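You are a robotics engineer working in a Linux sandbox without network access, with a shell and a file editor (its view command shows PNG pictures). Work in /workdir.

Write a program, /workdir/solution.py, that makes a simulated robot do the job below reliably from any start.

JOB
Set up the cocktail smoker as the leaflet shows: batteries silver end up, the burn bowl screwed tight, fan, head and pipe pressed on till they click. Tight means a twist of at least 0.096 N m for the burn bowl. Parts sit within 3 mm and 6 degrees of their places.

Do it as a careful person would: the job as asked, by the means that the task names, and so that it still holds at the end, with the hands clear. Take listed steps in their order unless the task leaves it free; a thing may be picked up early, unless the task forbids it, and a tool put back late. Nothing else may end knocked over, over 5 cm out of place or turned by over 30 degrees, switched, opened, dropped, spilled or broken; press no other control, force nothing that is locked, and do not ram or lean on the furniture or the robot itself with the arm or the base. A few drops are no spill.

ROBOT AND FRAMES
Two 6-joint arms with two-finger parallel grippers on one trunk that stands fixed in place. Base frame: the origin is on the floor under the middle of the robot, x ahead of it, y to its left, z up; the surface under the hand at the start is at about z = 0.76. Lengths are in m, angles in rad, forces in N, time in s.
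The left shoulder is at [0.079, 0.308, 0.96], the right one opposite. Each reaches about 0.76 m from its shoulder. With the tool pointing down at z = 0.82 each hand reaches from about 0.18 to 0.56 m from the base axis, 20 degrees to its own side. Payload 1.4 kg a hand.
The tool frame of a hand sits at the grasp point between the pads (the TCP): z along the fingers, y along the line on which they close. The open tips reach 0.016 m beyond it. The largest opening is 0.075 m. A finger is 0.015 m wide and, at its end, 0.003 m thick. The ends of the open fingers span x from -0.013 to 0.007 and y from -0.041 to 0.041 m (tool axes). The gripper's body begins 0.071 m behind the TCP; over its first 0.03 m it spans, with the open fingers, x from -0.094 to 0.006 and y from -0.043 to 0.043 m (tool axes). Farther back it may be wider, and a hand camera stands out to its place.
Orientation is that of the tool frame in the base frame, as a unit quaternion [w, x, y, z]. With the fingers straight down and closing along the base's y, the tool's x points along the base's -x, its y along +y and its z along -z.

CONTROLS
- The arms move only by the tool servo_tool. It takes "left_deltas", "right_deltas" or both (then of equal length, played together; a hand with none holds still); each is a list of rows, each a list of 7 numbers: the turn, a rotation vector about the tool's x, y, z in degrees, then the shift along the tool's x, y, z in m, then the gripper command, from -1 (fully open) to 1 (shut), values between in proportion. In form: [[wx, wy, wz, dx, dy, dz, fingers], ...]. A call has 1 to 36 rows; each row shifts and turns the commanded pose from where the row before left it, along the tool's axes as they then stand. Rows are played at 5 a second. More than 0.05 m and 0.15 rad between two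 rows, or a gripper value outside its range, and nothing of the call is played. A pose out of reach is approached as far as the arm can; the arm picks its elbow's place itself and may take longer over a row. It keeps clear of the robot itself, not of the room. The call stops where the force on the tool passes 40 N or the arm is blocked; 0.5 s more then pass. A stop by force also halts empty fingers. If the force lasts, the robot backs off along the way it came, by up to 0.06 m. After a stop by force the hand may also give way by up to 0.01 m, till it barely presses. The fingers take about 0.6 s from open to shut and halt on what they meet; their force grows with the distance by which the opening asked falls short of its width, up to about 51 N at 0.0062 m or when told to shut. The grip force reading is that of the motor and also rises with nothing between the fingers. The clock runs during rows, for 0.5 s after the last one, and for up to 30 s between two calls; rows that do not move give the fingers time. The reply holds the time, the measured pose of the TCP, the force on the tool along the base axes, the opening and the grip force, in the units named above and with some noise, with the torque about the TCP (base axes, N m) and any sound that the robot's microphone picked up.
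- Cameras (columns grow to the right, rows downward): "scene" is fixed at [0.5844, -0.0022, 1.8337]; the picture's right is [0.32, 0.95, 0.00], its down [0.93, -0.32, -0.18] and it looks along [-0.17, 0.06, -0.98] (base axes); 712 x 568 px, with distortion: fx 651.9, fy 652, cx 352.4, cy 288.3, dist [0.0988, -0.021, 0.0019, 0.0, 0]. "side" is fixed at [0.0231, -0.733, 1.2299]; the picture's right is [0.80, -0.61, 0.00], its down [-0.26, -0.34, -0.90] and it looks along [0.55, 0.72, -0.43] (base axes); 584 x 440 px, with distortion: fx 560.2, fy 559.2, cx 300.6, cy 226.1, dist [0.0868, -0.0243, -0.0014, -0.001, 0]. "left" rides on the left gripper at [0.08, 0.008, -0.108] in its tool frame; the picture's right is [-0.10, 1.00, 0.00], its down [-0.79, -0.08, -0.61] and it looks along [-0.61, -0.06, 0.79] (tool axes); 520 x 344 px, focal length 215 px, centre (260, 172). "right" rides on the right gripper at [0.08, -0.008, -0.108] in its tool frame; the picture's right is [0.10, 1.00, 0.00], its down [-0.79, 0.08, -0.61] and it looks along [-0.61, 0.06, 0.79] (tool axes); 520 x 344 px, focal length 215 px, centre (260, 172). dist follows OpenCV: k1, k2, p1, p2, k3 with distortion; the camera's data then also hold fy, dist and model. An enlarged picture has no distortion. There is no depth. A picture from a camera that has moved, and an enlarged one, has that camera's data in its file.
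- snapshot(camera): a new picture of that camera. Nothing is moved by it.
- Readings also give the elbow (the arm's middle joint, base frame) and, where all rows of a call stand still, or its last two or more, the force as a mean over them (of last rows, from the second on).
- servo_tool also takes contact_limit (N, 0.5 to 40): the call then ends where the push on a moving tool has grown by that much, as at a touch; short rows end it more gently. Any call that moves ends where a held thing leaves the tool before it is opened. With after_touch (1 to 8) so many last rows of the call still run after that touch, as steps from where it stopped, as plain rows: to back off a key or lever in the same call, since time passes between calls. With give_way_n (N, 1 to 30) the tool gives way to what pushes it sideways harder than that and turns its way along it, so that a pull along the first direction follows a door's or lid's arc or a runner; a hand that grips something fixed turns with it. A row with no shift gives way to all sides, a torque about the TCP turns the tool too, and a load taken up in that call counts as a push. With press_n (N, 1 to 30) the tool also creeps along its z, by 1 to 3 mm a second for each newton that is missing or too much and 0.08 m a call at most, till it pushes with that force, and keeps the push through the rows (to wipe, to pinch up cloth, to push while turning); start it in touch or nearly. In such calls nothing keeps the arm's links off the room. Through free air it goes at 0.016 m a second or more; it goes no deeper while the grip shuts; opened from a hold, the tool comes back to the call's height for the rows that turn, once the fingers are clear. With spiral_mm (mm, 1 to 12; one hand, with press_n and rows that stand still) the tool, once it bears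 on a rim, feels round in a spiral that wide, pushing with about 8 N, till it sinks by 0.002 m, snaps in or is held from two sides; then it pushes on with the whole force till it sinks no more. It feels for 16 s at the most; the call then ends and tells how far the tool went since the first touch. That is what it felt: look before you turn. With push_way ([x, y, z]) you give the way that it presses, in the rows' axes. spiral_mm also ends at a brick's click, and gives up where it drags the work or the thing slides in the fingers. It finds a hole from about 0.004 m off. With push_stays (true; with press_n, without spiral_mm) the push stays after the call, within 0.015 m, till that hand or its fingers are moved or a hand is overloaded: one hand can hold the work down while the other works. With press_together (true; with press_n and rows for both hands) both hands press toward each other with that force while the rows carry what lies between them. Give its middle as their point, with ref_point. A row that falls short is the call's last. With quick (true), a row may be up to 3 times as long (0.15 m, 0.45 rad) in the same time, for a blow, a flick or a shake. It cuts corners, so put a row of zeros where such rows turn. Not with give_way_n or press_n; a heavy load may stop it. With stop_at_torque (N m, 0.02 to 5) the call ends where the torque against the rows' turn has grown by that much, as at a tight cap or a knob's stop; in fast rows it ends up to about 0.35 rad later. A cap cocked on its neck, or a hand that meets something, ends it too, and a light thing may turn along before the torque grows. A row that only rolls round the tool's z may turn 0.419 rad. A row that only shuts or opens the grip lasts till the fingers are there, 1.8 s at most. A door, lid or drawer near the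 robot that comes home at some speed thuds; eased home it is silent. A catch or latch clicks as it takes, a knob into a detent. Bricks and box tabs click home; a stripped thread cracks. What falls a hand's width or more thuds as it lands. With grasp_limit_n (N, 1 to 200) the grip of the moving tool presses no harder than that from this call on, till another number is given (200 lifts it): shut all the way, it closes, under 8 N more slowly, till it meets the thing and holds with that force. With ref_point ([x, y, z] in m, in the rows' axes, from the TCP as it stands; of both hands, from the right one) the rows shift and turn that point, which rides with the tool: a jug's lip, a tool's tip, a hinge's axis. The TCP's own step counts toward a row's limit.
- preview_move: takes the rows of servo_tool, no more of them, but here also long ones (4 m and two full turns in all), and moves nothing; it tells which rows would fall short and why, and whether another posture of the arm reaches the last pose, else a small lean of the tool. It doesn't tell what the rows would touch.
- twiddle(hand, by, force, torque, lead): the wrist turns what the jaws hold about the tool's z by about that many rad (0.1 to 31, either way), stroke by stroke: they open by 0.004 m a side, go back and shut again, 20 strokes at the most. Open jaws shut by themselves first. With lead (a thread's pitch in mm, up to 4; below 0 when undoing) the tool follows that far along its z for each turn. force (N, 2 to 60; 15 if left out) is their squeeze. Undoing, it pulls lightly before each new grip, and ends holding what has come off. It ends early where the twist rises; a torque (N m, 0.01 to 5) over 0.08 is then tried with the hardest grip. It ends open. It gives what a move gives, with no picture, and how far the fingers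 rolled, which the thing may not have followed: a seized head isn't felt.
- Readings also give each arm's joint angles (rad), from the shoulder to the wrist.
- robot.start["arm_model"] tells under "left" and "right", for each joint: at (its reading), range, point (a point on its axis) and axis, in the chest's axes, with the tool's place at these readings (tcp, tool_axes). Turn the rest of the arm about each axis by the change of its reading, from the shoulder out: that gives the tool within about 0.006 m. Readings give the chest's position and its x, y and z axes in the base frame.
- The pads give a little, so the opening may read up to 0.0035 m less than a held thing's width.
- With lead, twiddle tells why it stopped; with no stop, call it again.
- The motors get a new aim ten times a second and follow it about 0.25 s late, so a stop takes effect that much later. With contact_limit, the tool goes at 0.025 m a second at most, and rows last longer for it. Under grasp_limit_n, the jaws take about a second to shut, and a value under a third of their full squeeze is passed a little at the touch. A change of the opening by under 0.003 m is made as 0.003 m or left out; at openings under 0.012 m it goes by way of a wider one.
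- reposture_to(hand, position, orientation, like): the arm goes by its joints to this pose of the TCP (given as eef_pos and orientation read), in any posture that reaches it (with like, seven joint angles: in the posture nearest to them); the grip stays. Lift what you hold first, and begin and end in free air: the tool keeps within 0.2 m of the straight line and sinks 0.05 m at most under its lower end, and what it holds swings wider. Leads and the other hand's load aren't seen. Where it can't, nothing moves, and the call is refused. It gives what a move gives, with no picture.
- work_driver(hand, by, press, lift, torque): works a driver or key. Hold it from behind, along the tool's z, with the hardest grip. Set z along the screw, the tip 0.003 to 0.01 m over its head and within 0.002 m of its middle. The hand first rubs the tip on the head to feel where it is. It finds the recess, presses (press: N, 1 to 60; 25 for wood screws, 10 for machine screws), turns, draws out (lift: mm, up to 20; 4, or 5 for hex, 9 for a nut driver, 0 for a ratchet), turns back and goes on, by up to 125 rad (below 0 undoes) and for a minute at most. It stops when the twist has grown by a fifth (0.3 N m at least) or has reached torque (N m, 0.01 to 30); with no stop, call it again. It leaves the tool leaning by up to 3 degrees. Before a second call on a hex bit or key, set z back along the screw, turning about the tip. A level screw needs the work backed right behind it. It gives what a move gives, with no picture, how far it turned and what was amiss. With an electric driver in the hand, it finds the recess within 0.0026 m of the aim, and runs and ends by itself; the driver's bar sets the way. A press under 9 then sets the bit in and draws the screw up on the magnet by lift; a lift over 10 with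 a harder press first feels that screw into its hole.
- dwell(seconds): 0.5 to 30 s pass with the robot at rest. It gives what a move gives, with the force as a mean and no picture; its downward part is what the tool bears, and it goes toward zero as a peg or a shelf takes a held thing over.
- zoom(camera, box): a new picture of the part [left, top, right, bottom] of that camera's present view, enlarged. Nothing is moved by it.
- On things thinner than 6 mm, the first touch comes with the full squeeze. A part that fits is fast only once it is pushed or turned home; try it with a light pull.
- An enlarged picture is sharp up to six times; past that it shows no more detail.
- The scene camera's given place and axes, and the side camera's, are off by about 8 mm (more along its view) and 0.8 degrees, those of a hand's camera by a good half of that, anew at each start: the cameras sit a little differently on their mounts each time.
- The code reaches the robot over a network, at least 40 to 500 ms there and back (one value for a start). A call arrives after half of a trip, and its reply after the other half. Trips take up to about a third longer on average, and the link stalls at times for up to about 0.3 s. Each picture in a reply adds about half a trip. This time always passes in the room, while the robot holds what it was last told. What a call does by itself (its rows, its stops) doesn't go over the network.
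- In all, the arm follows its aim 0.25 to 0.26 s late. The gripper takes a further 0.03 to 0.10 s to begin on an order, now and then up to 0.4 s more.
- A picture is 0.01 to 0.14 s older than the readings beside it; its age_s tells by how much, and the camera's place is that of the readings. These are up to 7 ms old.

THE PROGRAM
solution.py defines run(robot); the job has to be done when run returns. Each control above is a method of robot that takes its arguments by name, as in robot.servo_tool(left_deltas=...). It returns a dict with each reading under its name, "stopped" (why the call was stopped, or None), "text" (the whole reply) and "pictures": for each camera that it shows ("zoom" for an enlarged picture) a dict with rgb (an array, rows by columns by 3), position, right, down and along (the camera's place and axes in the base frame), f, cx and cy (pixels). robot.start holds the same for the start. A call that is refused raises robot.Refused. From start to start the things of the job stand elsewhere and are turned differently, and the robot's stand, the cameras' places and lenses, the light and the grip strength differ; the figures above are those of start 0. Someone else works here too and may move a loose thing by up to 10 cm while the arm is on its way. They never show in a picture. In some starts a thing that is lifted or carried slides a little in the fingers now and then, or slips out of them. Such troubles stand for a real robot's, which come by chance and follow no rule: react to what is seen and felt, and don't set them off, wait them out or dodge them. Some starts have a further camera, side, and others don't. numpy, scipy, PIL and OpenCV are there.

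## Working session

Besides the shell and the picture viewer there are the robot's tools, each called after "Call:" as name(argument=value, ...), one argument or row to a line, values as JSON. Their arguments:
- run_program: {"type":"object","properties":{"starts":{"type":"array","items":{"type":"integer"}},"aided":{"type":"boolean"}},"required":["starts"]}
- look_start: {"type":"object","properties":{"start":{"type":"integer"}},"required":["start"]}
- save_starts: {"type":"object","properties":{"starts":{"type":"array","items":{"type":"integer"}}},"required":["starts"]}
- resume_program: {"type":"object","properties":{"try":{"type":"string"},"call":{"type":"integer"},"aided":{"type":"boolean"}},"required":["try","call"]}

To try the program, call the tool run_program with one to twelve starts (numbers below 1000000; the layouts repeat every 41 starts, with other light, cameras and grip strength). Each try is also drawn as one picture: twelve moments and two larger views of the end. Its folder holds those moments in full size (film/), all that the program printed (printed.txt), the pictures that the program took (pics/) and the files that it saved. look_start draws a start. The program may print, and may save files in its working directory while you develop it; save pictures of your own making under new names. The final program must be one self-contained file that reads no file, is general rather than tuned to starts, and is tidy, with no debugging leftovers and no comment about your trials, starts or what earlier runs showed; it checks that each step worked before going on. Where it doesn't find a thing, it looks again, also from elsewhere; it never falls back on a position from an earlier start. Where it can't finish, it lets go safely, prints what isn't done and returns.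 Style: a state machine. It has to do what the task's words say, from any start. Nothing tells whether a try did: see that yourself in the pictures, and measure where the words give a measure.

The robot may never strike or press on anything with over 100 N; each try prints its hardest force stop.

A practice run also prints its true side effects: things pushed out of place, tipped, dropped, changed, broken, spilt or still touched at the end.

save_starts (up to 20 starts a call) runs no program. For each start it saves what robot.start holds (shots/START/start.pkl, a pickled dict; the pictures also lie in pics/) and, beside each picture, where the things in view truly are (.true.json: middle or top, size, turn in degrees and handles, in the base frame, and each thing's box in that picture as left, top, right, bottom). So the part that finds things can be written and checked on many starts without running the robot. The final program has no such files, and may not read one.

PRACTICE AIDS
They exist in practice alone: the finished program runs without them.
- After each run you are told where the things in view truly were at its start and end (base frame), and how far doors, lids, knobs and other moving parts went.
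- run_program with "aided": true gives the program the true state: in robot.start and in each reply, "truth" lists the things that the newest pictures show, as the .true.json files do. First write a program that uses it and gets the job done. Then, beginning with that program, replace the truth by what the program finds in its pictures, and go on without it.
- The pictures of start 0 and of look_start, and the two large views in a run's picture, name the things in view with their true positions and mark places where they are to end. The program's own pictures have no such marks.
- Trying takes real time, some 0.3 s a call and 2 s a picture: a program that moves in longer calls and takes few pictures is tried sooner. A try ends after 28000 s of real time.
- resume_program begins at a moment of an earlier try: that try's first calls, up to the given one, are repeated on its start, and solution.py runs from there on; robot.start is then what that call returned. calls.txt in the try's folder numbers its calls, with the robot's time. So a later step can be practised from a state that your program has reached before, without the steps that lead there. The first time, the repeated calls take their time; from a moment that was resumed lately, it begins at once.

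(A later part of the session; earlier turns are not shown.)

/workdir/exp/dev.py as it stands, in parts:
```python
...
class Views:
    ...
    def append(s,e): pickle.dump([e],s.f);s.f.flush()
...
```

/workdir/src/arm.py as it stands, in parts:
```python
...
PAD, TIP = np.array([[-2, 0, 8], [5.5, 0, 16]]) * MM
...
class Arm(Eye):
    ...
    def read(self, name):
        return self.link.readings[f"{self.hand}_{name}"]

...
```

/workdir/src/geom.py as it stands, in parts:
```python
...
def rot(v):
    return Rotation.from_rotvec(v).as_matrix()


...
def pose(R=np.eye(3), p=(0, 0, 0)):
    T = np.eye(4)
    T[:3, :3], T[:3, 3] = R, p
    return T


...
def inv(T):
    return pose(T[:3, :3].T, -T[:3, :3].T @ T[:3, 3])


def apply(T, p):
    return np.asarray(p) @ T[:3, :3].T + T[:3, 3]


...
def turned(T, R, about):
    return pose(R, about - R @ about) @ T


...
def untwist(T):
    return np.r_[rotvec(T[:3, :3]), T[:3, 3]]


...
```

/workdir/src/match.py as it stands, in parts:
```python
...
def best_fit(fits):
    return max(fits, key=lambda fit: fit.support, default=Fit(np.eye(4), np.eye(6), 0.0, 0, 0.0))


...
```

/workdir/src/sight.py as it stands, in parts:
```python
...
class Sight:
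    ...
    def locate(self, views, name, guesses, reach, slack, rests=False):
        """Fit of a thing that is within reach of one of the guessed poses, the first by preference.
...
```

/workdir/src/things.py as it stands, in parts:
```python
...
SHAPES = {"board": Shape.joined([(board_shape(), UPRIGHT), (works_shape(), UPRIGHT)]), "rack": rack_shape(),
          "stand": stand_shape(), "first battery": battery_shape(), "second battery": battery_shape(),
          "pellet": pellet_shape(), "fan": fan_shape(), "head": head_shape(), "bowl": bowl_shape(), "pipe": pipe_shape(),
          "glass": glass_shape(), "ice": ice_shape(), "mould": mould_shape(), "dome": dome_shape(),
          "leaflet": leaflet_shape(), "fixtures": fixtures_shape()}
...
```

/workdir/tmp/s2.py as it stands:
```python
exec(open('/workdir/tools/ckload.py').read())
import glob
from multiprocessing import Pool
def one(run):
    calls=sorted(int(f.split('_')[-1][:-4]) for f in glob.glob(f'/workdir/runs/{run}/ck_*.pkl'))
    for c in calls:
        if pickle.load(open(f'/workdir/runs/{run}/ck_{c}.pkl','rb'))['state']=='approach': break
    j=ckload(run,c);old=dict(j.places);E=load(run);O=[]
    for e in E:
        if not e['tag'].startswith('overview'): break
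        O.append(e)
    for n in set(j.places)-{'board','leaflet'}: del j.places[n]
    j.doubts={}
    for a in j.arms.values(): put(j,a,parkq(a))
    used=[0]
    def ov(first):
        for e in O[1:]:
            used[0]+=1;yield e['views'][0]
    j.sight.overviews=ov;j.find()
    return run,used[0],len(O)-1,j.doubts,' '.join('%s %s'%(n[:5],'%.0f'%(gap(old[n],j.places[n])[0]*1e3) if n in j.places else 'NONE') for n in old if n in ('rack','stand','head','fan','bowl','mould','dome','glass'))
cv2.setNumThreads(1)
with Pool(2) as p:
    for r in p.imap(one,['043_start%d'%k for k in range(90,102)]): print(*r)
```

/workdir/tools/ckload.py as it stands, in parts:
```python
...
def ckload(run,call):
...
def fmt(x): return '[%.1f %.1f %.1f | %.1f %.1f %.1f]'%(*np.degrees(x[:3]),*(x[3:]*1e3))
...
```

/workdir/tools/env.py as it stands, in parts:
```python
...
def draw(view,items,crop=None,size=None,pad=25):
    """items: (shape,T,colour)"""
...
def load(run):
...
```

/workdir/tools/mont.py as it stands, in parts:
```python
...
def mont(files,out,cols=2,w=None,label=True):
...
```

```bash
cd /workdir && time python tmp/s2.py; time python tmp/s1.py
```

```text
043_start90 3 3 {} fan 0 bowl 0 dome 0 rack 0 stand 0 mould 0 head 0 glass 0
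043_start91 2 2 {} rack 0 head 0 fan 0 bowl 0 mould 0 dome 0 stand 0 glass 0
043_start92 3 3 {} rack 0 stand 0 fan 0 bowl 0 mould 0 dome 0 glass 0 head 0
043_start93 2 2 {} stand 0 fan 0 bowl 0 mould 0 dome 0 glass 0 rack 0 head 0
043_start94 3 3 {} stand 0 fan 0 bowl 0 mould 0 dome 0 glass 0 rack 0 head 0
043_start95 3 3 {} stand 0 fan 0 bowl 0 mould 0 rack 0 glass 0 head 0 dome 8
043_start96 3 3 {} head 0 fan 0 bowl 0 mould 0 rack 0 stand 0 glass 0 dome 0
043_start97 4 4 {} rack 0 stand 0 fan 0 bowl 0 mould 0 dome 0 glass 0 head 0
043_start98 2 2 {} stand 0 head 0 fan 0 bowl 0 mould 0 dome 0 rack 0 glass 0
043_start99 2 2 {} rack 0 stand 0 fan 0 bowl 0 dome 0 glass 0 head 0 mould 0
043_start100 3 3 {} stand 0 fan 0 bowl 0 mould 0 rack 0 glass 0 head 0 dome 0
043_start101 3 3 {} stand 0 head 0 fan 0 bowl 0 mould 0 rack 0 dome 0 glass 0
02 glass 3 scene 0.36(0) 0.85(0) margin 0.25 [575. 200. 785.] ch 1.00 all 0.05 2s
02 glass 4 left 0.32(0) 0.75(5) margin 0.15 [575. 203. 785.] ch 1.00 all 0.05 5s
02 glass 5 right 0.36(6) 0.65(0) margin 0.05 [571. 188. 785.] ch 0.68 all 0.05 5s
02 glass 6 left 0.35(0) 0.74(5) margin 0.14 [578. 199. 785.] ch 1.00 all 0.05 6s
61 first battery 3 scene 0.87(0) 0.52(0) margin 0.32 [ 556. -104.  834.] ch 1.00 all 0.03 3s
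61 first battery 4 right 0.81(0) 0.71(0) margin 0.26 [ 562. -104.  834.] ch 0.99 all 0.03 7s
61 second battery 8 scene 0.56(0) 0.82(0) margin 0.22 [ 545. -137.  767.] ch 1.00 all 0.05 3s
61 second battery 10 right 0.63(1) 0.67(0) margin 0.08 [ 558. -115.  779.] ch 1.00 all 0.05 5s
61 fan 13 scene 0.92(0) 0.73(0) 0.61(0) margin 0.32 [ 491. -121.  779.] ch 1.00 all 0.05 3s
61 fan 14 right 0.87(0) 0.57(0) 0.62(0) margin 0.27 [ 489. -128.  779.] ch 1.00 all 0.05 7s
61 head 23 scene 0.47(0) 0.76(0) 0.53(0) 0.52(0) margin 0.21 [ 384. -128.  801.] ch 1.00 all 0.06 6s
61 head 24 right 0.39(0) 0.81(0) 0.49(0) 0.49(0) margin 0.26 [ 383. -134.  801.] ch 1.00 all 0.06 27s
63 head 11 scene 0.45(8) 0.69(0) 0.56(11) 0.56(12) margin 0.14 [ 374. -202.  801.] ch 1.00 all 0.11 7s
63 head 12 right 0.44(0) 0.66(0) 0.45(0) 0.45(0) margin 0.11 [ 378. -206.  801.] ch 1.00 all 0.11 26s
62 head 36 scene 0.53(0) 0.55(0) 0.55(0) 0.68(0) margin 0.13 [ 365. -148.  787.] ch 1.00 all 0.10 7s
62 head 37 right 0.45(12) 0.49(8) 0.51(0) 0.53(0) margin 0.00  ch -1.00 all 0.10 30s
62 head 39 right 0.39(0) 0.44(0) 0.52(0) 0.57(0) margin 0.02 [ 363. -148.  787.] ch 1.00 all 0.10 37s
63 glass 20 scene 0.80(15) 0.71(0) margin 0.38 [566.  70. 779.] ch 0.99 all 0.10 2s
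63 glass 21 left 0.48(11) 0.55(3) margin 0.06 [556.  77. 779.] ch 1.00 all 0.10 4s
63 glass 22 right 0.35(0) 0.60(0) margin 0.00  ch -1.00 all 0.10 4s
63 glass 23 left 0.78(15) 0.63(0) margin 0.36 [566.  66. 779.] ch 0.94 all 0.10 5s
61 glass 32 scene 0.38(0) 0.58(0) margin 0.00  ch -1.00 all 0.07 2s
61 glass 33 left 0.35(0) 0.84(0) margin 0.24 [507. 212. 785.] ch 0.99 all 0.07 6s
61 dome 36 scene 0.44(0) margin 0.00  ch -1.00 all 0.09 1s
61 dome 37 left 0.40(0) margin 0.00  ch -1.00 all 0.09 1s
61 dome 38 right 0.46(0) margin 0.00  ch -1.00 all 0.09 1s
62 dome 46 scene 0.48(0) margin 0.00  ch -1.00 all 0.12 1s
62 dome 47 left 0.44(0) margin 0.00  ch -1.00 all 0.12 1s
62 dome 48 right 0.48(0) margin 0.00  ch -1.00 all 0.12 2s
62 first battery 3 scene 0.60(0) 0.67(0) margin 0.07 [627.  48. 786.] ch 1.00 all 0.06 2s
62 first battery 6 right 0.49(0) 0.59(0) margin 0.00  ch -1.00 all 0.06 7s
62 first battery 7 left 0.59(0) 0.71(0) margin 0.11 [603.  67. 786.] ch 0.45 all 0.06 7s
62 fan 31 scene 0.56(0) 0.84(0) 0.58(5) margin 0.24 [501. -93. 774.] ch 1.00 all 0.08 3s
62 fan 32 right 0.37(0) 0.62(0) 0.50(0) margin 0.02 [ 483. -105.  774.] ch 0.67 all 0.08 10s
62 fan 33 left 0.39(0) 0.78(0) 0.61(0) margin 0.18 [498. -88. 774.] ch 1.00 all 0.08 10s
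63 first battery 3 scene 0.53(0) 0.84(0) margin 0.24 [ 539. -211.  767.] ch 1.00 all 0.06 2s
63 first battery 4 right 0.52(0) 0.74(0) margin 0.14 [ 538. -212.  767.] ch 1.00 all 0.06 6s
63 second battery 5 scene 0.65(6) 0.83(0) margin 0.23 [ 535. -273.  767.] ch 1.00 all 0.06 2s
63 second battery 6 right 0.63(11) 0.87(0) margin 0.27 [ 534. -275.  767.] ch 1.00 all 0.06 5s
63 fan 7 scene 0.51(0) 0.73(0) 0.56(2) margin 0.13 [ 553. -308.  774.] ch 1.00 all 0.06 3s
63 fan 8 right 0.39(0) 0.66(0) 0.55(0) margin 0.06 [ 554. -308.  774.] ch 1.00 all 0.06 9s
63 fan 9 left 0.38(0) 0.56(9) 0.64(0) margin 0.04 [867. 239. 776.] ch 0.00 all 0.06 8s
real	3m31.486s
user	6m47.972s
sys	0m1.574s

real	2m35.610s
user	4m48.634s
sys	0m2.238s
```

```bash
cd /workdir && sed -n "/^== approach \['pipe'\]/,\$p" runs/051_start126/log.txt | cut -c1-210 | head -90
```

```text
== approach ['pipe'] t 901.8 real 2464 call 662
  plan ('right', '11.2', '(-4 52)', '(-1 50)') ('relay', array([19.  , -3.83, 78.71]), '(-60 50)')
  locate stand 0.84 109 moved [0.2 1.1 -0.8 deg | -6.4 2.6 -2.8 mm] 1
  locate pipe 0.84 103 moved [-0.8 -0.3 0.7 deg | -5.9 3.0 -1.7 mm] 1
  locate pipe 0.91 92 moved [-0.9 -0.4 -0.1 deg | -2.0 1.2 0.4 mm] 1
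== grasp ['pipe'] t 916.8 real 2491 call 667
  settle True [0.81 0.7  1.33]
  grip (0, 60) 8.8 57.4
== hand_over ['pipe'] t 926.5 real 2502 call 672
  locate pipe 0.41 132 moved [-0.3 0.7 14.6 deg | -13.6 15.9 6.7 mm] 1
== hand_over ['pipe'] t 946.2 real 2551 call 676
  locate pipe 0.46 104 moved [4.7 -3.5 -6.3 deg | -19.7 38.5 -15.6 mm] 1
== put_down ['pipe'] t 962.9 real 2593 call 680
  grip (19.9, 200) 19.6 0.1
== approach ['pipe'] t 991.4 real 2649 call 686
  plan ('left', '11.0', '(30 40)', '(21 42)') ('relay', array([36.02, -1.77, 77.61]), '(26 53)')
  locate pipe 0.48 167 moved [-8.6 4.6 10.8 deg | -23.4 -13.6 -36.4 mm] 1
  locate pipe 0.08 179 moved [2.1 1.8 7.0 deg | 0.8 4.8 -50.5 mm] 1
== lost ['pipe'] t 1005.5 real 2682 call 690
== find ['pipe'] t 1005.5 real 2682 call 690
  spot (360, 5, 2, 0.55) 0.53 108 [406.31 241.78 759.53] -40
  spot (360, 5, 2, 0.55) 0.83 180 [442.63 277.86 758.84] -40
  spot (360, 5, 2, 0.55) 0.65 180 [442.62 277.86 758.69] 140
== approach ['pipe'] t 1012.2 real 2707 call 700
  plan ('left', '11.5', '(-40 40)', '(-1 50)') ('relay', array([35.  , -3.83, 78.71]), '(75 69)')
  locate pipe 0.83 180 moved [0.9 0.1 0.1 deg | -2.3 0.4 4.2 mm] 1
  locate pipe 0.82 180 moved [0.8 -0.0 0.1 deg | -2.0 0.1 4.3 mm] 1
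  locate pipe 0.72 140 moved [0.4 -0.0 -0.1 deg | -0.7 1.0 0.3 mm] 1
== grasp ['pipe'] t 1032.6 real 2741 call 705
  settle True [0.67 0.8  0.03]
  grip (0, 60) 8.6 57.2
== hand_over ['pipe'] t 1048.1 real 2765 call 712
  locate pipe 0.79 178 moved [2.2 1.6 -0.4 deg | -8.4 6.3 4.2 mm] 1
  locate pipe 0.82 159 moved [0.0 -0.1 -0.0 deg | 0.2 0.8 -0.7 mm] 1
  settle True [-0.17 -0.12 -0.28]
  grip (0, 60) 8.8 57.1
  grip (23.6,) 23.7 0.0
== carry ['pipe'] t 1077.1 real 2818 call 724
== align ['pipe'] t 1090.3 real 2851 call 726
  set board [540.97  26.19 760.13] -92.0
  locate pipe 0.80 243 moved [-1.0 -0.0 -0.3 deg | -2.4 -0.8 -1.7 mm] goal [-1.4 -0.4 0.5 deg | 0.1 2.6 35.1 mm] 2
  settle True [-0.44 -0.19  0.1 ]
  locate pipe 0.80 237 moved [0.1 0.0 -0.4 deg | 2.4 1.9 -0.0 mm] goal [-0.0 -0.0 -0.1 deg | 2.6 1.4 24.6 mm] 2
  settle True [-0.59  0.17 -0.4 ]
  locate pipe 0.81 239 moved [-2.5 -2.0 -2.6 deg | 3.1 -1.7 -1.1 mm] goal [-2.6 -2.0 -2.7 deg | 2.9 -2.3 23.0 mm] 2
  settle True [-0.35  0.16  0.08]
  locate pipe 0.81 244 moved [0.0 -0.1 -0.0 deg | 0.7 -0.5 -0.4 mm] goal [0.0 -0.1 -0.0 deg | 0.6 -0.8 24.2 mm] 2
== insert ['pipe'] t 1121.2 real 2951 call 759
    play [0.6 0.3 -0.3 deg | -0.5 0.9 12.5 mm] F [-0.08  0.77  3.46] M [0.06, 0.06, 0.1] w 8.8
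  locate pipe 0.79 208 moved [-1.2 0.2 0.7 deg | -0.7 -1.7 1.1 mm] goal [-0.6 0.4 0.4 deg | -1.2 -0.8 13.6 mm] 2
    play [1.3 0.1 -0.3 deg | 1.3 5.1 12.6 mm] F [-0.8 -0.6  2.2] M [0.04, 0.09, 0.09] w 8.8
== press ['pipe'] t 1128.0 real 2985 call 769
    play [0.2 -0.1 -0.1 deg | 3.3 3.7 0.3 mm] F [-0.97  0.83  4.67] M [-0.02, 0.04, -0.03] w 8.8
    play [0.3 -0.2 -0.2 deg | 3.9 3.5 -1.1 mm] F [-0.7   2.88  8.27] M [-0.04, 0.06, 0.0] w 8.8
    play [0.4 -0.4 -0.2 deg | 4.7 3.9 -2.9 mm] F [-1.78  3.53 12.11] M [-0.06, 0.04, 0.06] w 8.8
    play [0.5 -0.9 -0.5 deg | 5.4 4.6 -4.7 mm] F [-2.33  3.91 15.91] M [-0.01, 0.03, 0.09] w 8.8
    play [0.5 -1.2 -0.4 deg | 7.2 4.2 -7.7 mm] F [-2.27  5.78 19.62] M [-0.12, -0.03, 0.04] w 8.8
    play [0.4 -1.6 -0.7 deg | 8.4 4.4 -11.8 mm] F [-2.17  7.58 22.67] M [-0.05, -0.14, 0.08] w 8.8
    play [0.2 -1.9 -0.7 deg | 9.6 4.2 -15.1 mm] F [-2.93  8.47 26.06] M [-0.06, -0.13, 0.13] w 8.8
   !! right stopped in row 6 (right hand): the arm was blocked; the commanded pose is now the measured one ['heard: snap', 'stopped in row 6 (right hand): the arm was blocked; the commanded pose is now the meas
    play [3.3 0.0 -0.6 deg | 2.0 10.3 -1.0 mm] F [-4.09 10.42 30.67] M [0.12, -0.15, 0.06] w 8.8
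    play [-0.5 -0.2 -0.6 deg | 2.3 1.6 -2.0 mm] F [-0.2  0.   0.7] M [0.05, -0.11, -0.1] w 8.8
    play [-2.3 0.1 -0.5 deg | 1.9 -1.2 -1.0 mm] F [-1.3 -2.  -2.8] M [0.03, -0.16, 0.0] w 8.8
== release ['pipe'] t 1147.3 real 3101 call 779
  grip (17.9, 200) 17.9 0.0
== check ['pipe'] t 1150.5 real 3114 call 781
  grip (75.0,) 75.0 0.0
  locate pipe 0.71 271 moved [-1.2 0.3 -0.1 deg | -0.5 -1.4 -0.5 mm] goal [-1.2 0.3 -0.1 deg | -0.5 -1.4 -0.5 mm] 2
== finish [] t 1152.0 real 3123 call 790
end
  first battery[0.0 0.0 0.0 deg | 62.6 10.2 43.7 mm]
  second battery[0.0 0.0 0.0 deg | 62.6 -10.2 43.7 mm]
  fan[0.0 0.0 0.0 deg | 94.0 0.0 82.0 mm]
  head[0.0 0.0 0.0 deg | 82.0 0.0 73.7 mm]
  bowl[0.0 0.0 0.0 deg | 100.0 0.0 103.0 mm]
  pellet[0.0 0.0 0.0 deg | 100.0 0.0 115.0 mm]
  glass[0.0 0.0 0.0 deg | -62.0 0.0 18.6 mm]
  ice[0.0 0.0 0.0 deg | -62.0 0.0 28.1 mm]
  dome[0.0 0.0 0.0 deg | -62.0 0.0 18.6 mm]
  pipe[0.0 0.0 0.0 deg | -2.7 0.0 103.5 mm]
  board
  [540.97  26.19 760.  ]
```

```bash
cd /workdir && cat tmp/v.py; python tmp/v.py 051_start126 'pipe' '[0,1,2,3,4,5]' 3 620
```

```text
exec(open('/workdir/tools/env.py').read())
run,pat=sys.argv[1:3];sel=eval(sys.argv[3]) if len(sys.argv)>3 else slice(None)
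es=[e for e in load(run) if pat in e['tag']]
es=[es[i] for i in sel] if isinstance(sel,(list,tuple)) else es[sel]
show(es,cols=int(sys.argv[4]) if len(sys.argv)>4 else 3,size=int(sys.argv[5]) if len(sys.argv)>5 else 440)
```

View /workdir/tmp/a.png

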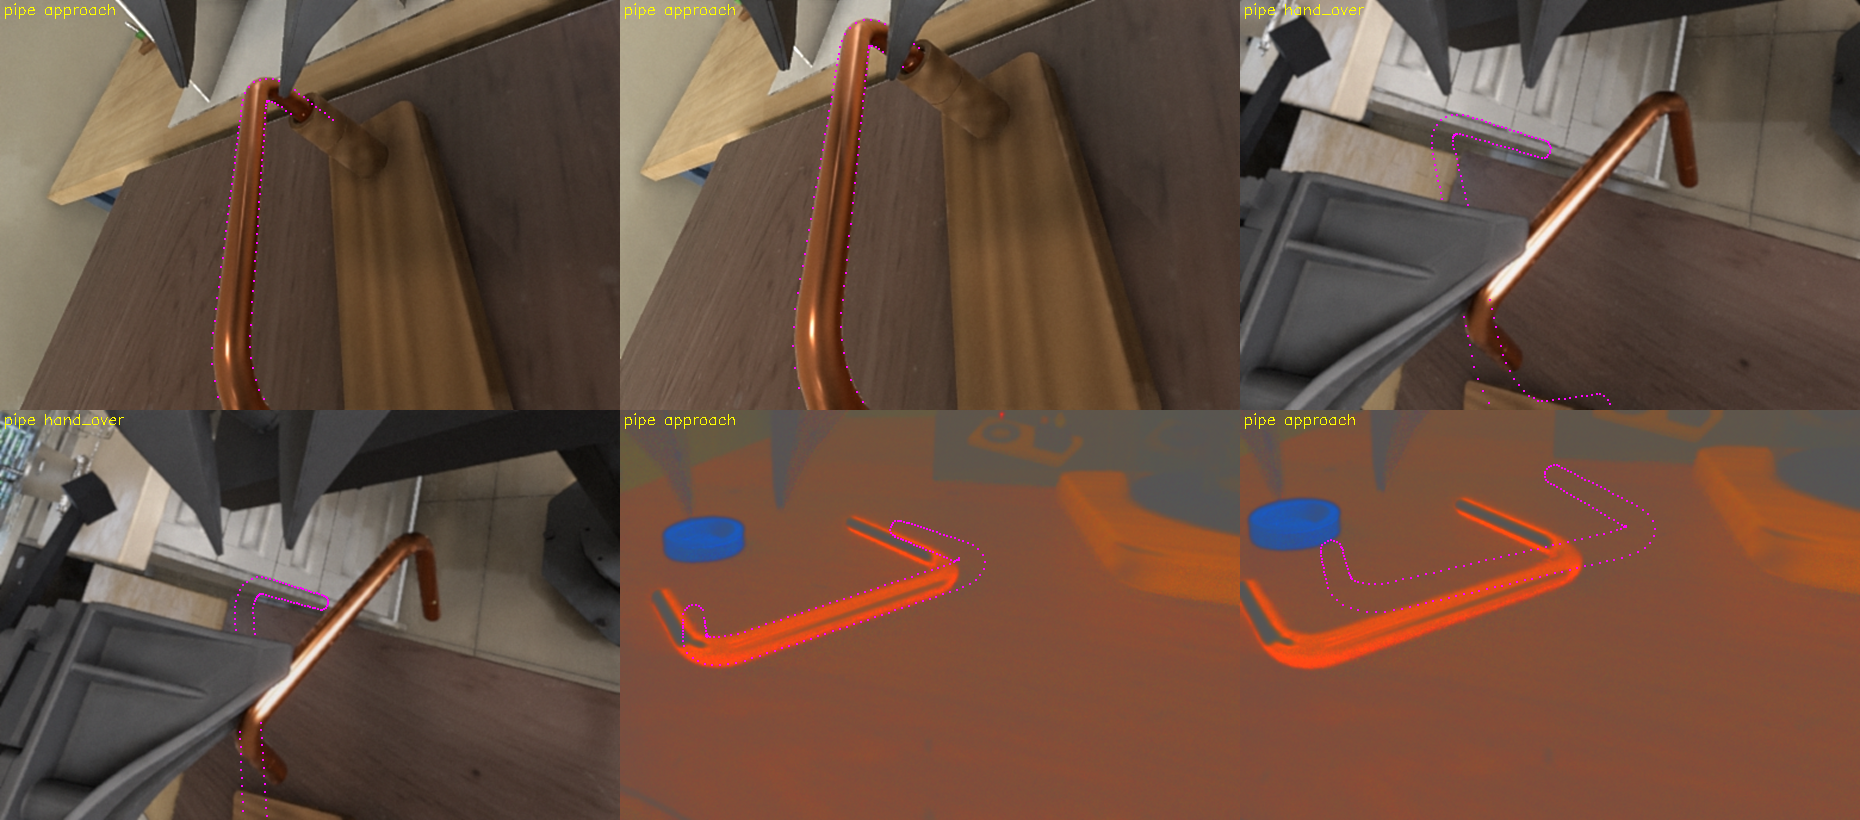

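```bash
cd /workdir && cat > tmp/h1.py <<'E'
exec(open('/workdir/tools/ckload.py').read())
run='051_start126'
E=[e for e in load(run) if e['tag']=='pipe hand_over']
j=ckload(run,676)
v=E[0]['views'][0];P=j.held;T=j.arm.tool
print('hold',fmt(untwist(inv(j.arm.hold))),inv(j.arm.hold)[:3,3]*1e3)
S=SHAPES['pipe']
best=[]
t=time.time()
for ax,name in ((T[:3,1],'y'),(P[:3,0],'bar')):
  for a in range(-90,91,15):
    G=turned(P,rot(ax*np.radians(a)),apply(T,PAD))
    f=j.sight.locate([v],'pipe',[G],0.02,3)
    print(name,a,'%.2f'%f.support,f.count,fmt(untwist(inv(G)@f.pose)))
    best.append(f)
f=best_fit(best)
print(time.time()-t,'in tool',fmt(untwist(inv(T)@f.pose@inv(P)@T)))
mont([draw(v,[(S,P,(0,255,0)),(S,f.pose,(255,0,255))],None,900)[::-1,::-1].copy()],'tmp/a.png',1)
E
python tmp/h1.py; awk '$1>=666 && $1<=686' runs/051_start126/trace.txt | cut -c1-260
```

```text
hold [129.1 -7.6 -17.2 | -17.8 2.3 79.0] [-17.8    2.27  79.  ]
y -90 0.16 118 [4.5 -0.5 6.2 | -13.4 15.2 13.0]
y -75 0.27 139 [8.2 3.8 12.6 | 5.0 32.7 4.3]
y -60 0.43 167 [6.2 -1.2 11.5 | 14.0 7.0 -0.8]
y -45 0.43 157 [-4.2 0.6 -9.6 | 5.1 -12.8 -6.8]
y -30 0.24 146 [0.6 2.9 0.1 | -5.8 -1.0 -16.0]
y -15 0.31 128 [2.7 4.0 9.3 | -14.0 28.7 -11.7]
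y 0 0.43 131 [-2.5 2.4 16.8 | -15.5 9.9 9.6]
y 15 0.30 138 [8.2 2.1 9.0 | -10.0 25.1 13.5]
y 30 0.23 159 [1.7 3.1 2.8 | -19.2 12.6 -17.8]
y 45 0.22 161 [7.0 -2.0 -5.7 | 3.7 11.2 23.2]
y 60 0.24 153 [-1.5 -3.8 2.7 | 23.9 -7.6 -8.9]
y 75 0.27 91 [-4.4 -3.3 5.8 | 22.6 -10.0 -9.8]
y 90 0.53 35 [0.3 -2.3 2.4 | 20.1 0.7 -11.7]
bar -90 0.19 119 [5.3 0.2 -2.1 | 6.8 5.8 26.1]
bar -75 0.23 116 [3.8 0.4 -10.8 | 3.8 -3.2 18.7]
bar -60 0.19 138 [6.3 -1.8 3.7 | 9.2 12.6 20.5]
bar -45 0.19 144 [5.7 -0.6 -4.1 | 2.2 -1.0 12.9]
bar -30 0.20 165 [0.4 3.7 5.6 | -11.7 5.8 -21.3]
bar -15 0.20 147 [8.0 3.1 6.8 | 4.2 29.9 8.6]
bar 0 0.43 131 [-2.5 2.4 16.8 | -15.5 9.9 9.6]
bar 15 0.26 150 [4.5 0.7 -6.8 | 10.6 18.0 -5.4]
bar 30 0.27 108 [5.7 -5.9 1.4 | 11.5 23.0 -3.8]
bar 45 0.31 96 [-1.3 -3.0 -2.2 | 9.9 1.1 -5.7]
bar 60 0.27 101 [1.3 5.7 3.1 | -15.0 4.8 -22.4]
bar 75 0.25 109 [-0.1 -3.7 2.0 | 18.5 13.7 1.9]
bar 90 0.22 115 [-0.6 -3.0 3.6 | 24.8 2.2 -8.7]
4.549112319946289 in tool [0.4 93.3 -0.2 | -6.3 -9.1 -12.5]
666 approach right 5 part  lag [ -6.  11.   2. -11.  -5.   1.] way [-1  1 -1  1 -1 -1] sag [-3. -6.  2. -5. -1.  5.] F [-3.4, 0.7, 1.1] M [0.01, -0.01, -0.01] w 27.8
668 grasp right 6 part  lag [ 3.  7.  8. -7.  5.  8.] way [ 1  1 -1  1  1  1] sag [-3. -6.  2. -5. -1.  5.] F [-3.0, 0.5, 0.6] M [-0.01, -0.03, 0.01] w 27.8
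669 grasp right 11 part  lag [ 0.  9. 10. -8.  2.  6.] way [ 1  1  1 -1  1  1] sag [-3. -6.  2. -5. -1.  5.] F [0.2, -0.8, 0.1] M [0.02, 0.04, 0.04] w 27.8
670 grasp right 5 part  lag [ 1. 13. -4. -4.  2.  4.] way [ 1  1 -1  1  1 -1] sag [-4. -5.  3. -5. -2.  4.] F [-3.5, -0.1, 0.5] M [0.0, -0.02, 0.01] w 27.8
671 grasp right 3 part  lag [  1.   7.  11. -16.   3.   4.] way [ 1  1 -1  1  1 -1] sag [-4. -5.  3. -5. -2.  4.] F [-3.5, 0.2, -0.6] M [-0.02, -0.03, 0.01] w 8.8
672 grasp right 7 part [0.1 -1.1 -163.3 deg | 344.6 190.2 -63.7 mm] lag [ -0. -29.   3. -10.  -2.   2.] way [ 1 -1 -1  1  1 -1] sag [-4. -5.  3. -5. -2.  4.] F [-3.2, 0.8, -0.8] M [-0.04, -0.03, -0.01] w 8.8
673 hand_over left 20 part  lag [-1.  5. -2. 10.  9.  5.] way [-1 -1  1  1 -1 -1] sag [ -2.  -0. -13.   7.  -2.  -0.] F [-0.1, 0.6, 1.6] M [0.01, -0.02, -0.07] w 75.0
674 hand_over right 34 part [0.3 -0.1 -58.8 deg | 94.9 -214.4 55.4 mm] lag [  3.   3.  -2. -17.  -5.  15.] way [ 1  1 -1 -1  1  1] sag [ -4. -13.   8. -12.  -6.   4.] F [-2.2, -0.4, 0.0] M [-0.03, 0.01, -0.02] w 8.8
675 hand_over left 30 part  lag [-1.  4. 11. -8. -6. -9.] way [ 1  1  1 -1  1 -1] sag [ -2.  -0. -13.   7.  -2.  -0.] F [0.1, 0.0, 0.6] M [0.01, 0.01, 0.0] w 24.1
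677 hand_over left 30 part  lag [-6. -2. -7.  7.  0.  3.] way [-1 -1 -1  1 -1  1] sag [ -2.  -0. -13.   7.  -2.  -0.] F [0.6, -0.8, -0.7] M [0.02, -0.06, -0.04] w 24.1
678 hand_over right 4 part [0.4 0.2 -58.9 deg | 93.7 -213.0 56.0 mm] lag [  3.   2.   1. -12. -14.  12.] way [ 1  1 -1 -1 -1  1] sag [ -4. -13.   8. -12.  -6.   4.] F [-0.7, 0.8, -1.0] M [-0.02, -0.03, -0.02] w 8.8
679 hand_over left 30 part  lag [ 1.  4. 10. -8. -6. -6.] way [ 1  1  1 -1  1 -1] sag [ -2.  -0. -13.   7.  -2.  -0.] F [-0.2, -0.9, 0.5] M [0.0, 0.0, 0.07] w 24.1
681 put_down left 30 part  lag [ 1. -4. -8.  6.  2.  6.] way [-1 -1 -1  1 -1  1] sag [ -2.  -0. -13.   7.  -2.  -0.] F [0.0, -0.3, -1.0] M [0.04, 0.0, 0.01] w 24.1
682 put_down right 35 part [89.0 26.7 23.1 deg | -236.1 -91.1 -45.3 mm] lag [ -9.  37. -20.  16.  -3.   2.] way [-1  1 -1 -1 -1 -1] sag [ -4. -13.   8. -12.  -6.   4.] F [-1.2, -1.5, 1.8] M [-0.02, -0.03, -0.03] w 8.8
683 put_down right 14 part [92.2 30.2 22.4 deg | -254.2 -86.6 -57.9 mm] lag [-11.  59.  10.  90.  -6.  39.] way [-1  1 -1 -1 -1 -1] sag [ -4. -13.   8. -12.  -6.   4.] F [-0.6, 0.5, 4.7] M [-0.1, -0.26, 0.08] w 8.6
684 put_down right 3 part  lag [ -3.  -2. -20.   0.   5.  -1.] way [0 0 0 0 0 0] sag [-4. -5.  3. -5. -2.  4.] F [1.5, 2.0, -1.1] M [-0.07, 0.04, 0.03] w 19.6
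685 put_down right 4 part  lag [ -4.  13. -15.  10.   2.   3.] way [ 0  1 -1  1  0  0] sag [-4. -5.  3. -5. -2.  4.] F [-0.2, -0.8, -0.1] M [0.02, -0.02, -0.01] w 19.6
686 put_down right 9 part  lag [  2. -11.  -4.  -7.   8.   8.] way [ 1 -1  1 -1  1  1] sag [-4. -5.  3. -5. -2.  4.] F [2.2, 1.8, -1.2] M [-0.04, 0.01, 0.01] w 19.6
```

View /workdir/tmp/a.png

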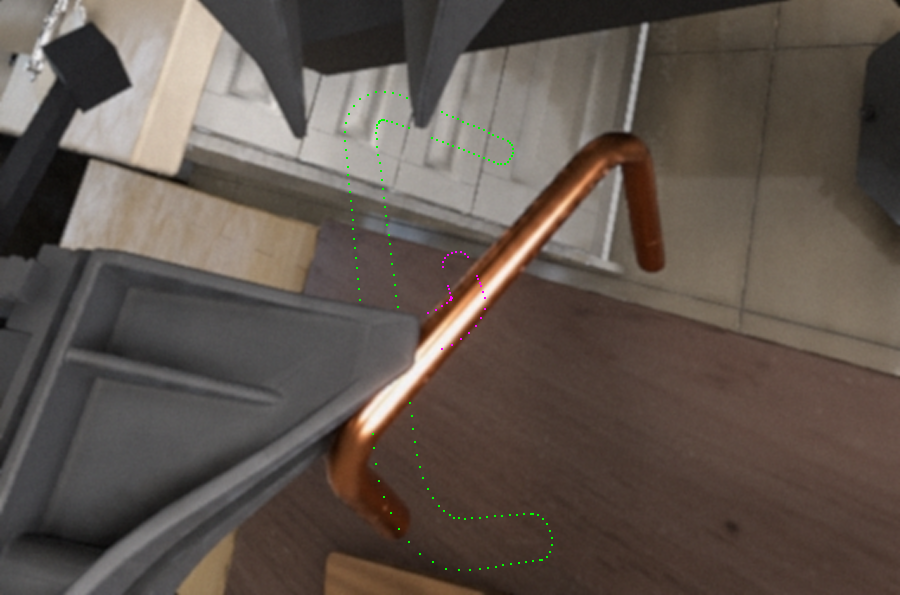

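```bash
cd /workdir && cat src/room.py; grep -n "def stand_shape" -A14 src/things.py; grep -n "def pipe_shape" -A22 src/things.py; grep -n "HOLDERS" -A4 src/things.py; cat > tmp/h2.py <<'E'
exec(open('/workdir/tools/ckload.py').read())
run='051_start126'
E=[e for e in load(run) if e['tag']=='overview scene']
j=ckload(run,672);S=j.places['stand']
ims=[draw(e['views'][0],[(SHAPES['stand'],S,(255,0,255))],[0],600,120) for e in E[1:]]
mont(ims,'tmp/a.png',2)
E
python tmp/h2.py
```

```text
# ---------------------------------------------------------------- keeping clear

FAR = 0.06
DETOURS = ((0, 0, 0), (0.04, 0, 0), (0.08, 0, 0), (0.08, 0.05, 0), (0.02, 0, 0.08), (0.12, 0.03, 0),
           (0.02, 0.14, 0), (0.12, 0.09, 0), (0.08, 0.03, 0.1), (0.17, 0.07, 0),
           (0.22, 0.12, 0))    # up, toward the shoulder, to the arm's own side


def skin(block, step):
    """Points over the faces of a block that is given by its eight corners."""
    block = block.reshape(2, 2, 2, 3)
    sizes = [np.linalg.norm(np.diff(block, axis=k), axis=-1).max() for k in range(3)]
    grid = np.array(list(product(*[np.linspace(0, 1, int(size / step) + 2) for size in sizes])))
    grid = grid[((grid == 0) | (grid == 1)).any(1)]
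    return np.einsum("ni,nj,nk,ijkd->nd", *np.stack([1 - grid, grid], -1).transpose(1, 0, 2), block)


@lru_cache(None)
def hand_skin(width):
    return np.vstack([skin(block, np.clip(4 - block[:, 2].max() / 6, 4, 14)) for block in hand_blocks(width)]) * MM


def headroom(points, tools):
    """How far the points of a hand are from coming too near the table, at a tool pose or at each of several."""
    return (tools[..., 2, :3] @ points.T + tools[..., 2, 3:] - TABLE + np.clip(points[:, 2], -0.01, 0.012)).min(-1)


class Room:
    """Where the things stand, and ways for the hands among them."""

    def __init__(self, arms):
        self.arms, self.places = arms, {}

    def standing(self):
        return {name: (SHAPES[name], T) for name, T in {"fixtures": UPRIGHT, **self.places}.items()}

    def bodies(self, but=None):
        """Shapes and poses of the standing things, and of the hands and their loads save for the arm but."""
        found = self.standing()
        for arm in self.arms.values():
            if arm is not but:
                found[arm.hand] = hand_shape(round(max(arm.width, 0))), arm.tool
                if arm.load:
                    found[arm.load] = SHAPES[arm.load], arm.tool @ arm.hold
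        return found

    def ground(self, shape, point, eye):
        """Height at which the line of sight through a point first meets a top that is wide enough for a shape to stand on."""
        for name, x, a, b, height in LEDGES:
            if name in self.places and shape.box[1, 0] < b * MM:
                top = self.places[name] @ shift(x, 0, height)
                met = eye + (point - eye) * (eye[2] - top[2, 3]) / (eye[2] - point[2])
                if (np.abs(apply(inv(top), met)[:2]) / MM < [a + 3, b + 3]).all():
                    return top[2, 3]
        return TABLE

    @staticmethod
    def clearance(points, bodies):
        least = FAR
        for shape, T in bodies:
            least = shape.distance(apply(inv(T), points), least)
        return least

    def gauge(self, arm, width, ignore=()):
        """A function that tells how near this hand, at a tool pose, comes to anything; its tips may touch the table."""
        bodies, points = [body for name, body in self.bodies(arm).items() if name not in ignore], hand_skin(round(width))
        return lambda T: min(self.clearance(apply(T, points), bodies), headroom(points, T))

    def route(self, arm, goal, margin):
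        """Joint angles from here to goal: the shortest way, or with a load the lowest, that keeps the margin.

        If none does, it is the clearest.
        """
        points = hand_skin(round(max(arm.width, 0) if arm.load else arm.opening))
        if arm.load:
            points = np.vstack([points, apply(arm.hold, SHAPES[arm.load].points)])
        bodies = list(self.bodies(arm).values())

        def room_at(T):
            return min(self.clearance(apply(T, points), bodies), apply(T, points)[:, 2].min() - TABLE)

        def waypoint(q, lift, back, aside):
            T = fk(arm.hand, q)
            inward = (shoulder(arm.hand) - T[:3, 3]) * [1, 1, 0]
            inward = unit(inward) * np.clip(T[0, 3] - 0.33 if arm.load else np.linalg.norm(inward) - 0.24, 0, back)
            T = moved(T, inward + [0, aside * SIDE[arm.hand], max(min(end[2, 3] for end in ends) + lift - T[2, 3], 0)])
            return np.clip(ik(arm.hand, T), np.minimum(Q_MIN + arm.offsets + [0.1, 0.1, 0.5, 0.1, 0.1, 0.1], q),
                           np.maximum(Q_MAX + arm.offsets - 0.08, q))

        def way(detour, ramp):
            stops = [arm.joints, waypoint(arm.joints + ramp * (goal - arm.joints), *detour), waypoint(goal, *detour), goal]
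            path = np.vstack([np.linspace(a, b, int(np.abs(b - a).max() / 0.04) + 2) for a, b in zip(stops, stops[1:])])
            return path, [fk(arm.hand, q) for q in path]

        ends = [fk(arm.hand, q) for q in (arm.joints, goal)]
        tight = [(T, min(room_at(T) - 0.002, 0.8 * room_at(T))) for T in ends]
        ways, spares = [way(*spec) for spec in product(DETOURS, (0.7, 0.35, 0) if arm.load else [0])], []
        if arm.load:
            ways.sort(key=lambda way: sum(gap(A, B)[0] * (B[2, 3] - TABLE) for A, B in zip(way[1], way[1][1:])))
        for path, tools in ways:
            spares.append(min(room_at(T) - min(margin, *(room + 0.2 * gap(T, end)[0] for end, room in tight)) for T in tools))
            if spares[-1] >= 0:
                return path
        return ways[np.argmax(spares - np.linspace(0, 0.008, len(ways)))][0]

    def travel(self, arm, T, margin=0.03):
        if not arm.follow(self.route(arm, ik(arm.hand, T), margin), 0.8 if arm.load else 1.2):
            raise Blocked
        arm.anchor()

    def hover(self, arm, x, y, z, tilt):
        """Takes the hand to a place in the air on its own side, facing away from its shoulder."""
        spot = np.array([x, y * SIDE[arm.hand], z])
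        T = pose(tool_axes(bearing(arm.hand, spot), tilt), spot)
        if gap(arm.tool, T)[0] > 0.02:
            self.travel(arm, T, 0.04)

    def park(self, arm):
        self.hover(arm, 0.2, 0.44, 1.08, 0.55)
45:def stand_shape():
46-    """The pipe's holder, in the pipe's axes."""
47-    s = Shape()
48-    s.plate(86, 28, 8, RACK_TOP, 1.7, (24, 8, 2))
49-    s.socket(60.3, 9.8, RACK_TOP, 34)
50-    s.socket(-60.3, 9.8, RACK_TOP, 62)
51-    return s
52-
53-
54-def battery_shape():
55-    s = Shape()
56-    s.lathe(0, 7.1, np.linspace(2, 32, 18), BLUE)
57-    s.lathe(0, 7.1, np.linspace(34.5, 47, 8))
58-    s.rim(circle(7.1, 24), (0, 0, 33.4), (-5, 5), "both", WARM)
59-    s.rim(circle(7.1, 24), (0, 0, 48.2), (0, 90), "any", fillet=0.1)
128:def pipe_shape():
129-    s = Shape()
130-    a = np.linspace(0, np.pi / 2, 7)
131-    bend = [LEG_X, 0, BAR_Z] + BEND * np.c_[np.cos(a) - 1, 0 * a, np.sin(a) - 1]
132-    s.tube(np.vstack([[LEG_X, 0, 0], bend, bend[::-1] * [-1, 1, 1], [-LEG_X, 0, SHORT_LEG]]), TUBE, 80, WARM)
133-    for x, z in ((LEG_X, 0), (-LEG_X, SHORT_LEG)):
134-        s.rim(circle(TUBE, 20), (x, 0, z), (0, -90), "outline", WARM, 1.0)
135-    return s
136-
137-
138-def glass_shape():
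139-    s = Shape()
140-    s.rim(circle(29.1, 48), (0, 0, 64), (0, 90), "inner", SHADE)
141-    s.rim(circle(27, 48), (0, 0, 64), (180, 90), "inner", SHADE)
142-    s.lathe(0, np.linspace(25.6, 28.9, 16), np.linspace(3, 61, 16), slope=-0.058)
143-    s.rim(circle(25.4, 30), (0, 0, 0), (-4, -90), "outline")
144-    s.rim(circle(25.4, 40), (0, 0, 0), (-4, -90), "both")
145-    s.rim(circle(25.9, 40), (0, 0, 8), (-4, -90), "both")
146-    s.solid(np.vstack([circle(25.4, 16)[0], circle(29.1, 16)[0] + 64 * UP]), clear=True)
147-    return s
148-
149-
150-def ice_shape():
247:HOLDERS = {"rack": {"first battery": shift(-52, 0, RACK_TOP), "second battery": shift(0, 0, RACK_TOP),
248-                    "pellet": shift(52, 0, RACK_TOP)},
249-           "stand": {"pipe": shift(0, 0, RACK_TOP + 1.3)}, "mould": {"ice": shift(0, 0, 3)}}
250-TUMBLED = {"first battery": [lying(7.1, 50)], "second battery": [lying(7.1, 50)], "pellet": [lying(7.55, 30)],
251-           "fan": [capsized(13.8), lying(16, 13)], "bowl": [capsized(26.1), lying(13.25, 26, 0.29), lying(13.45, 26)],
```

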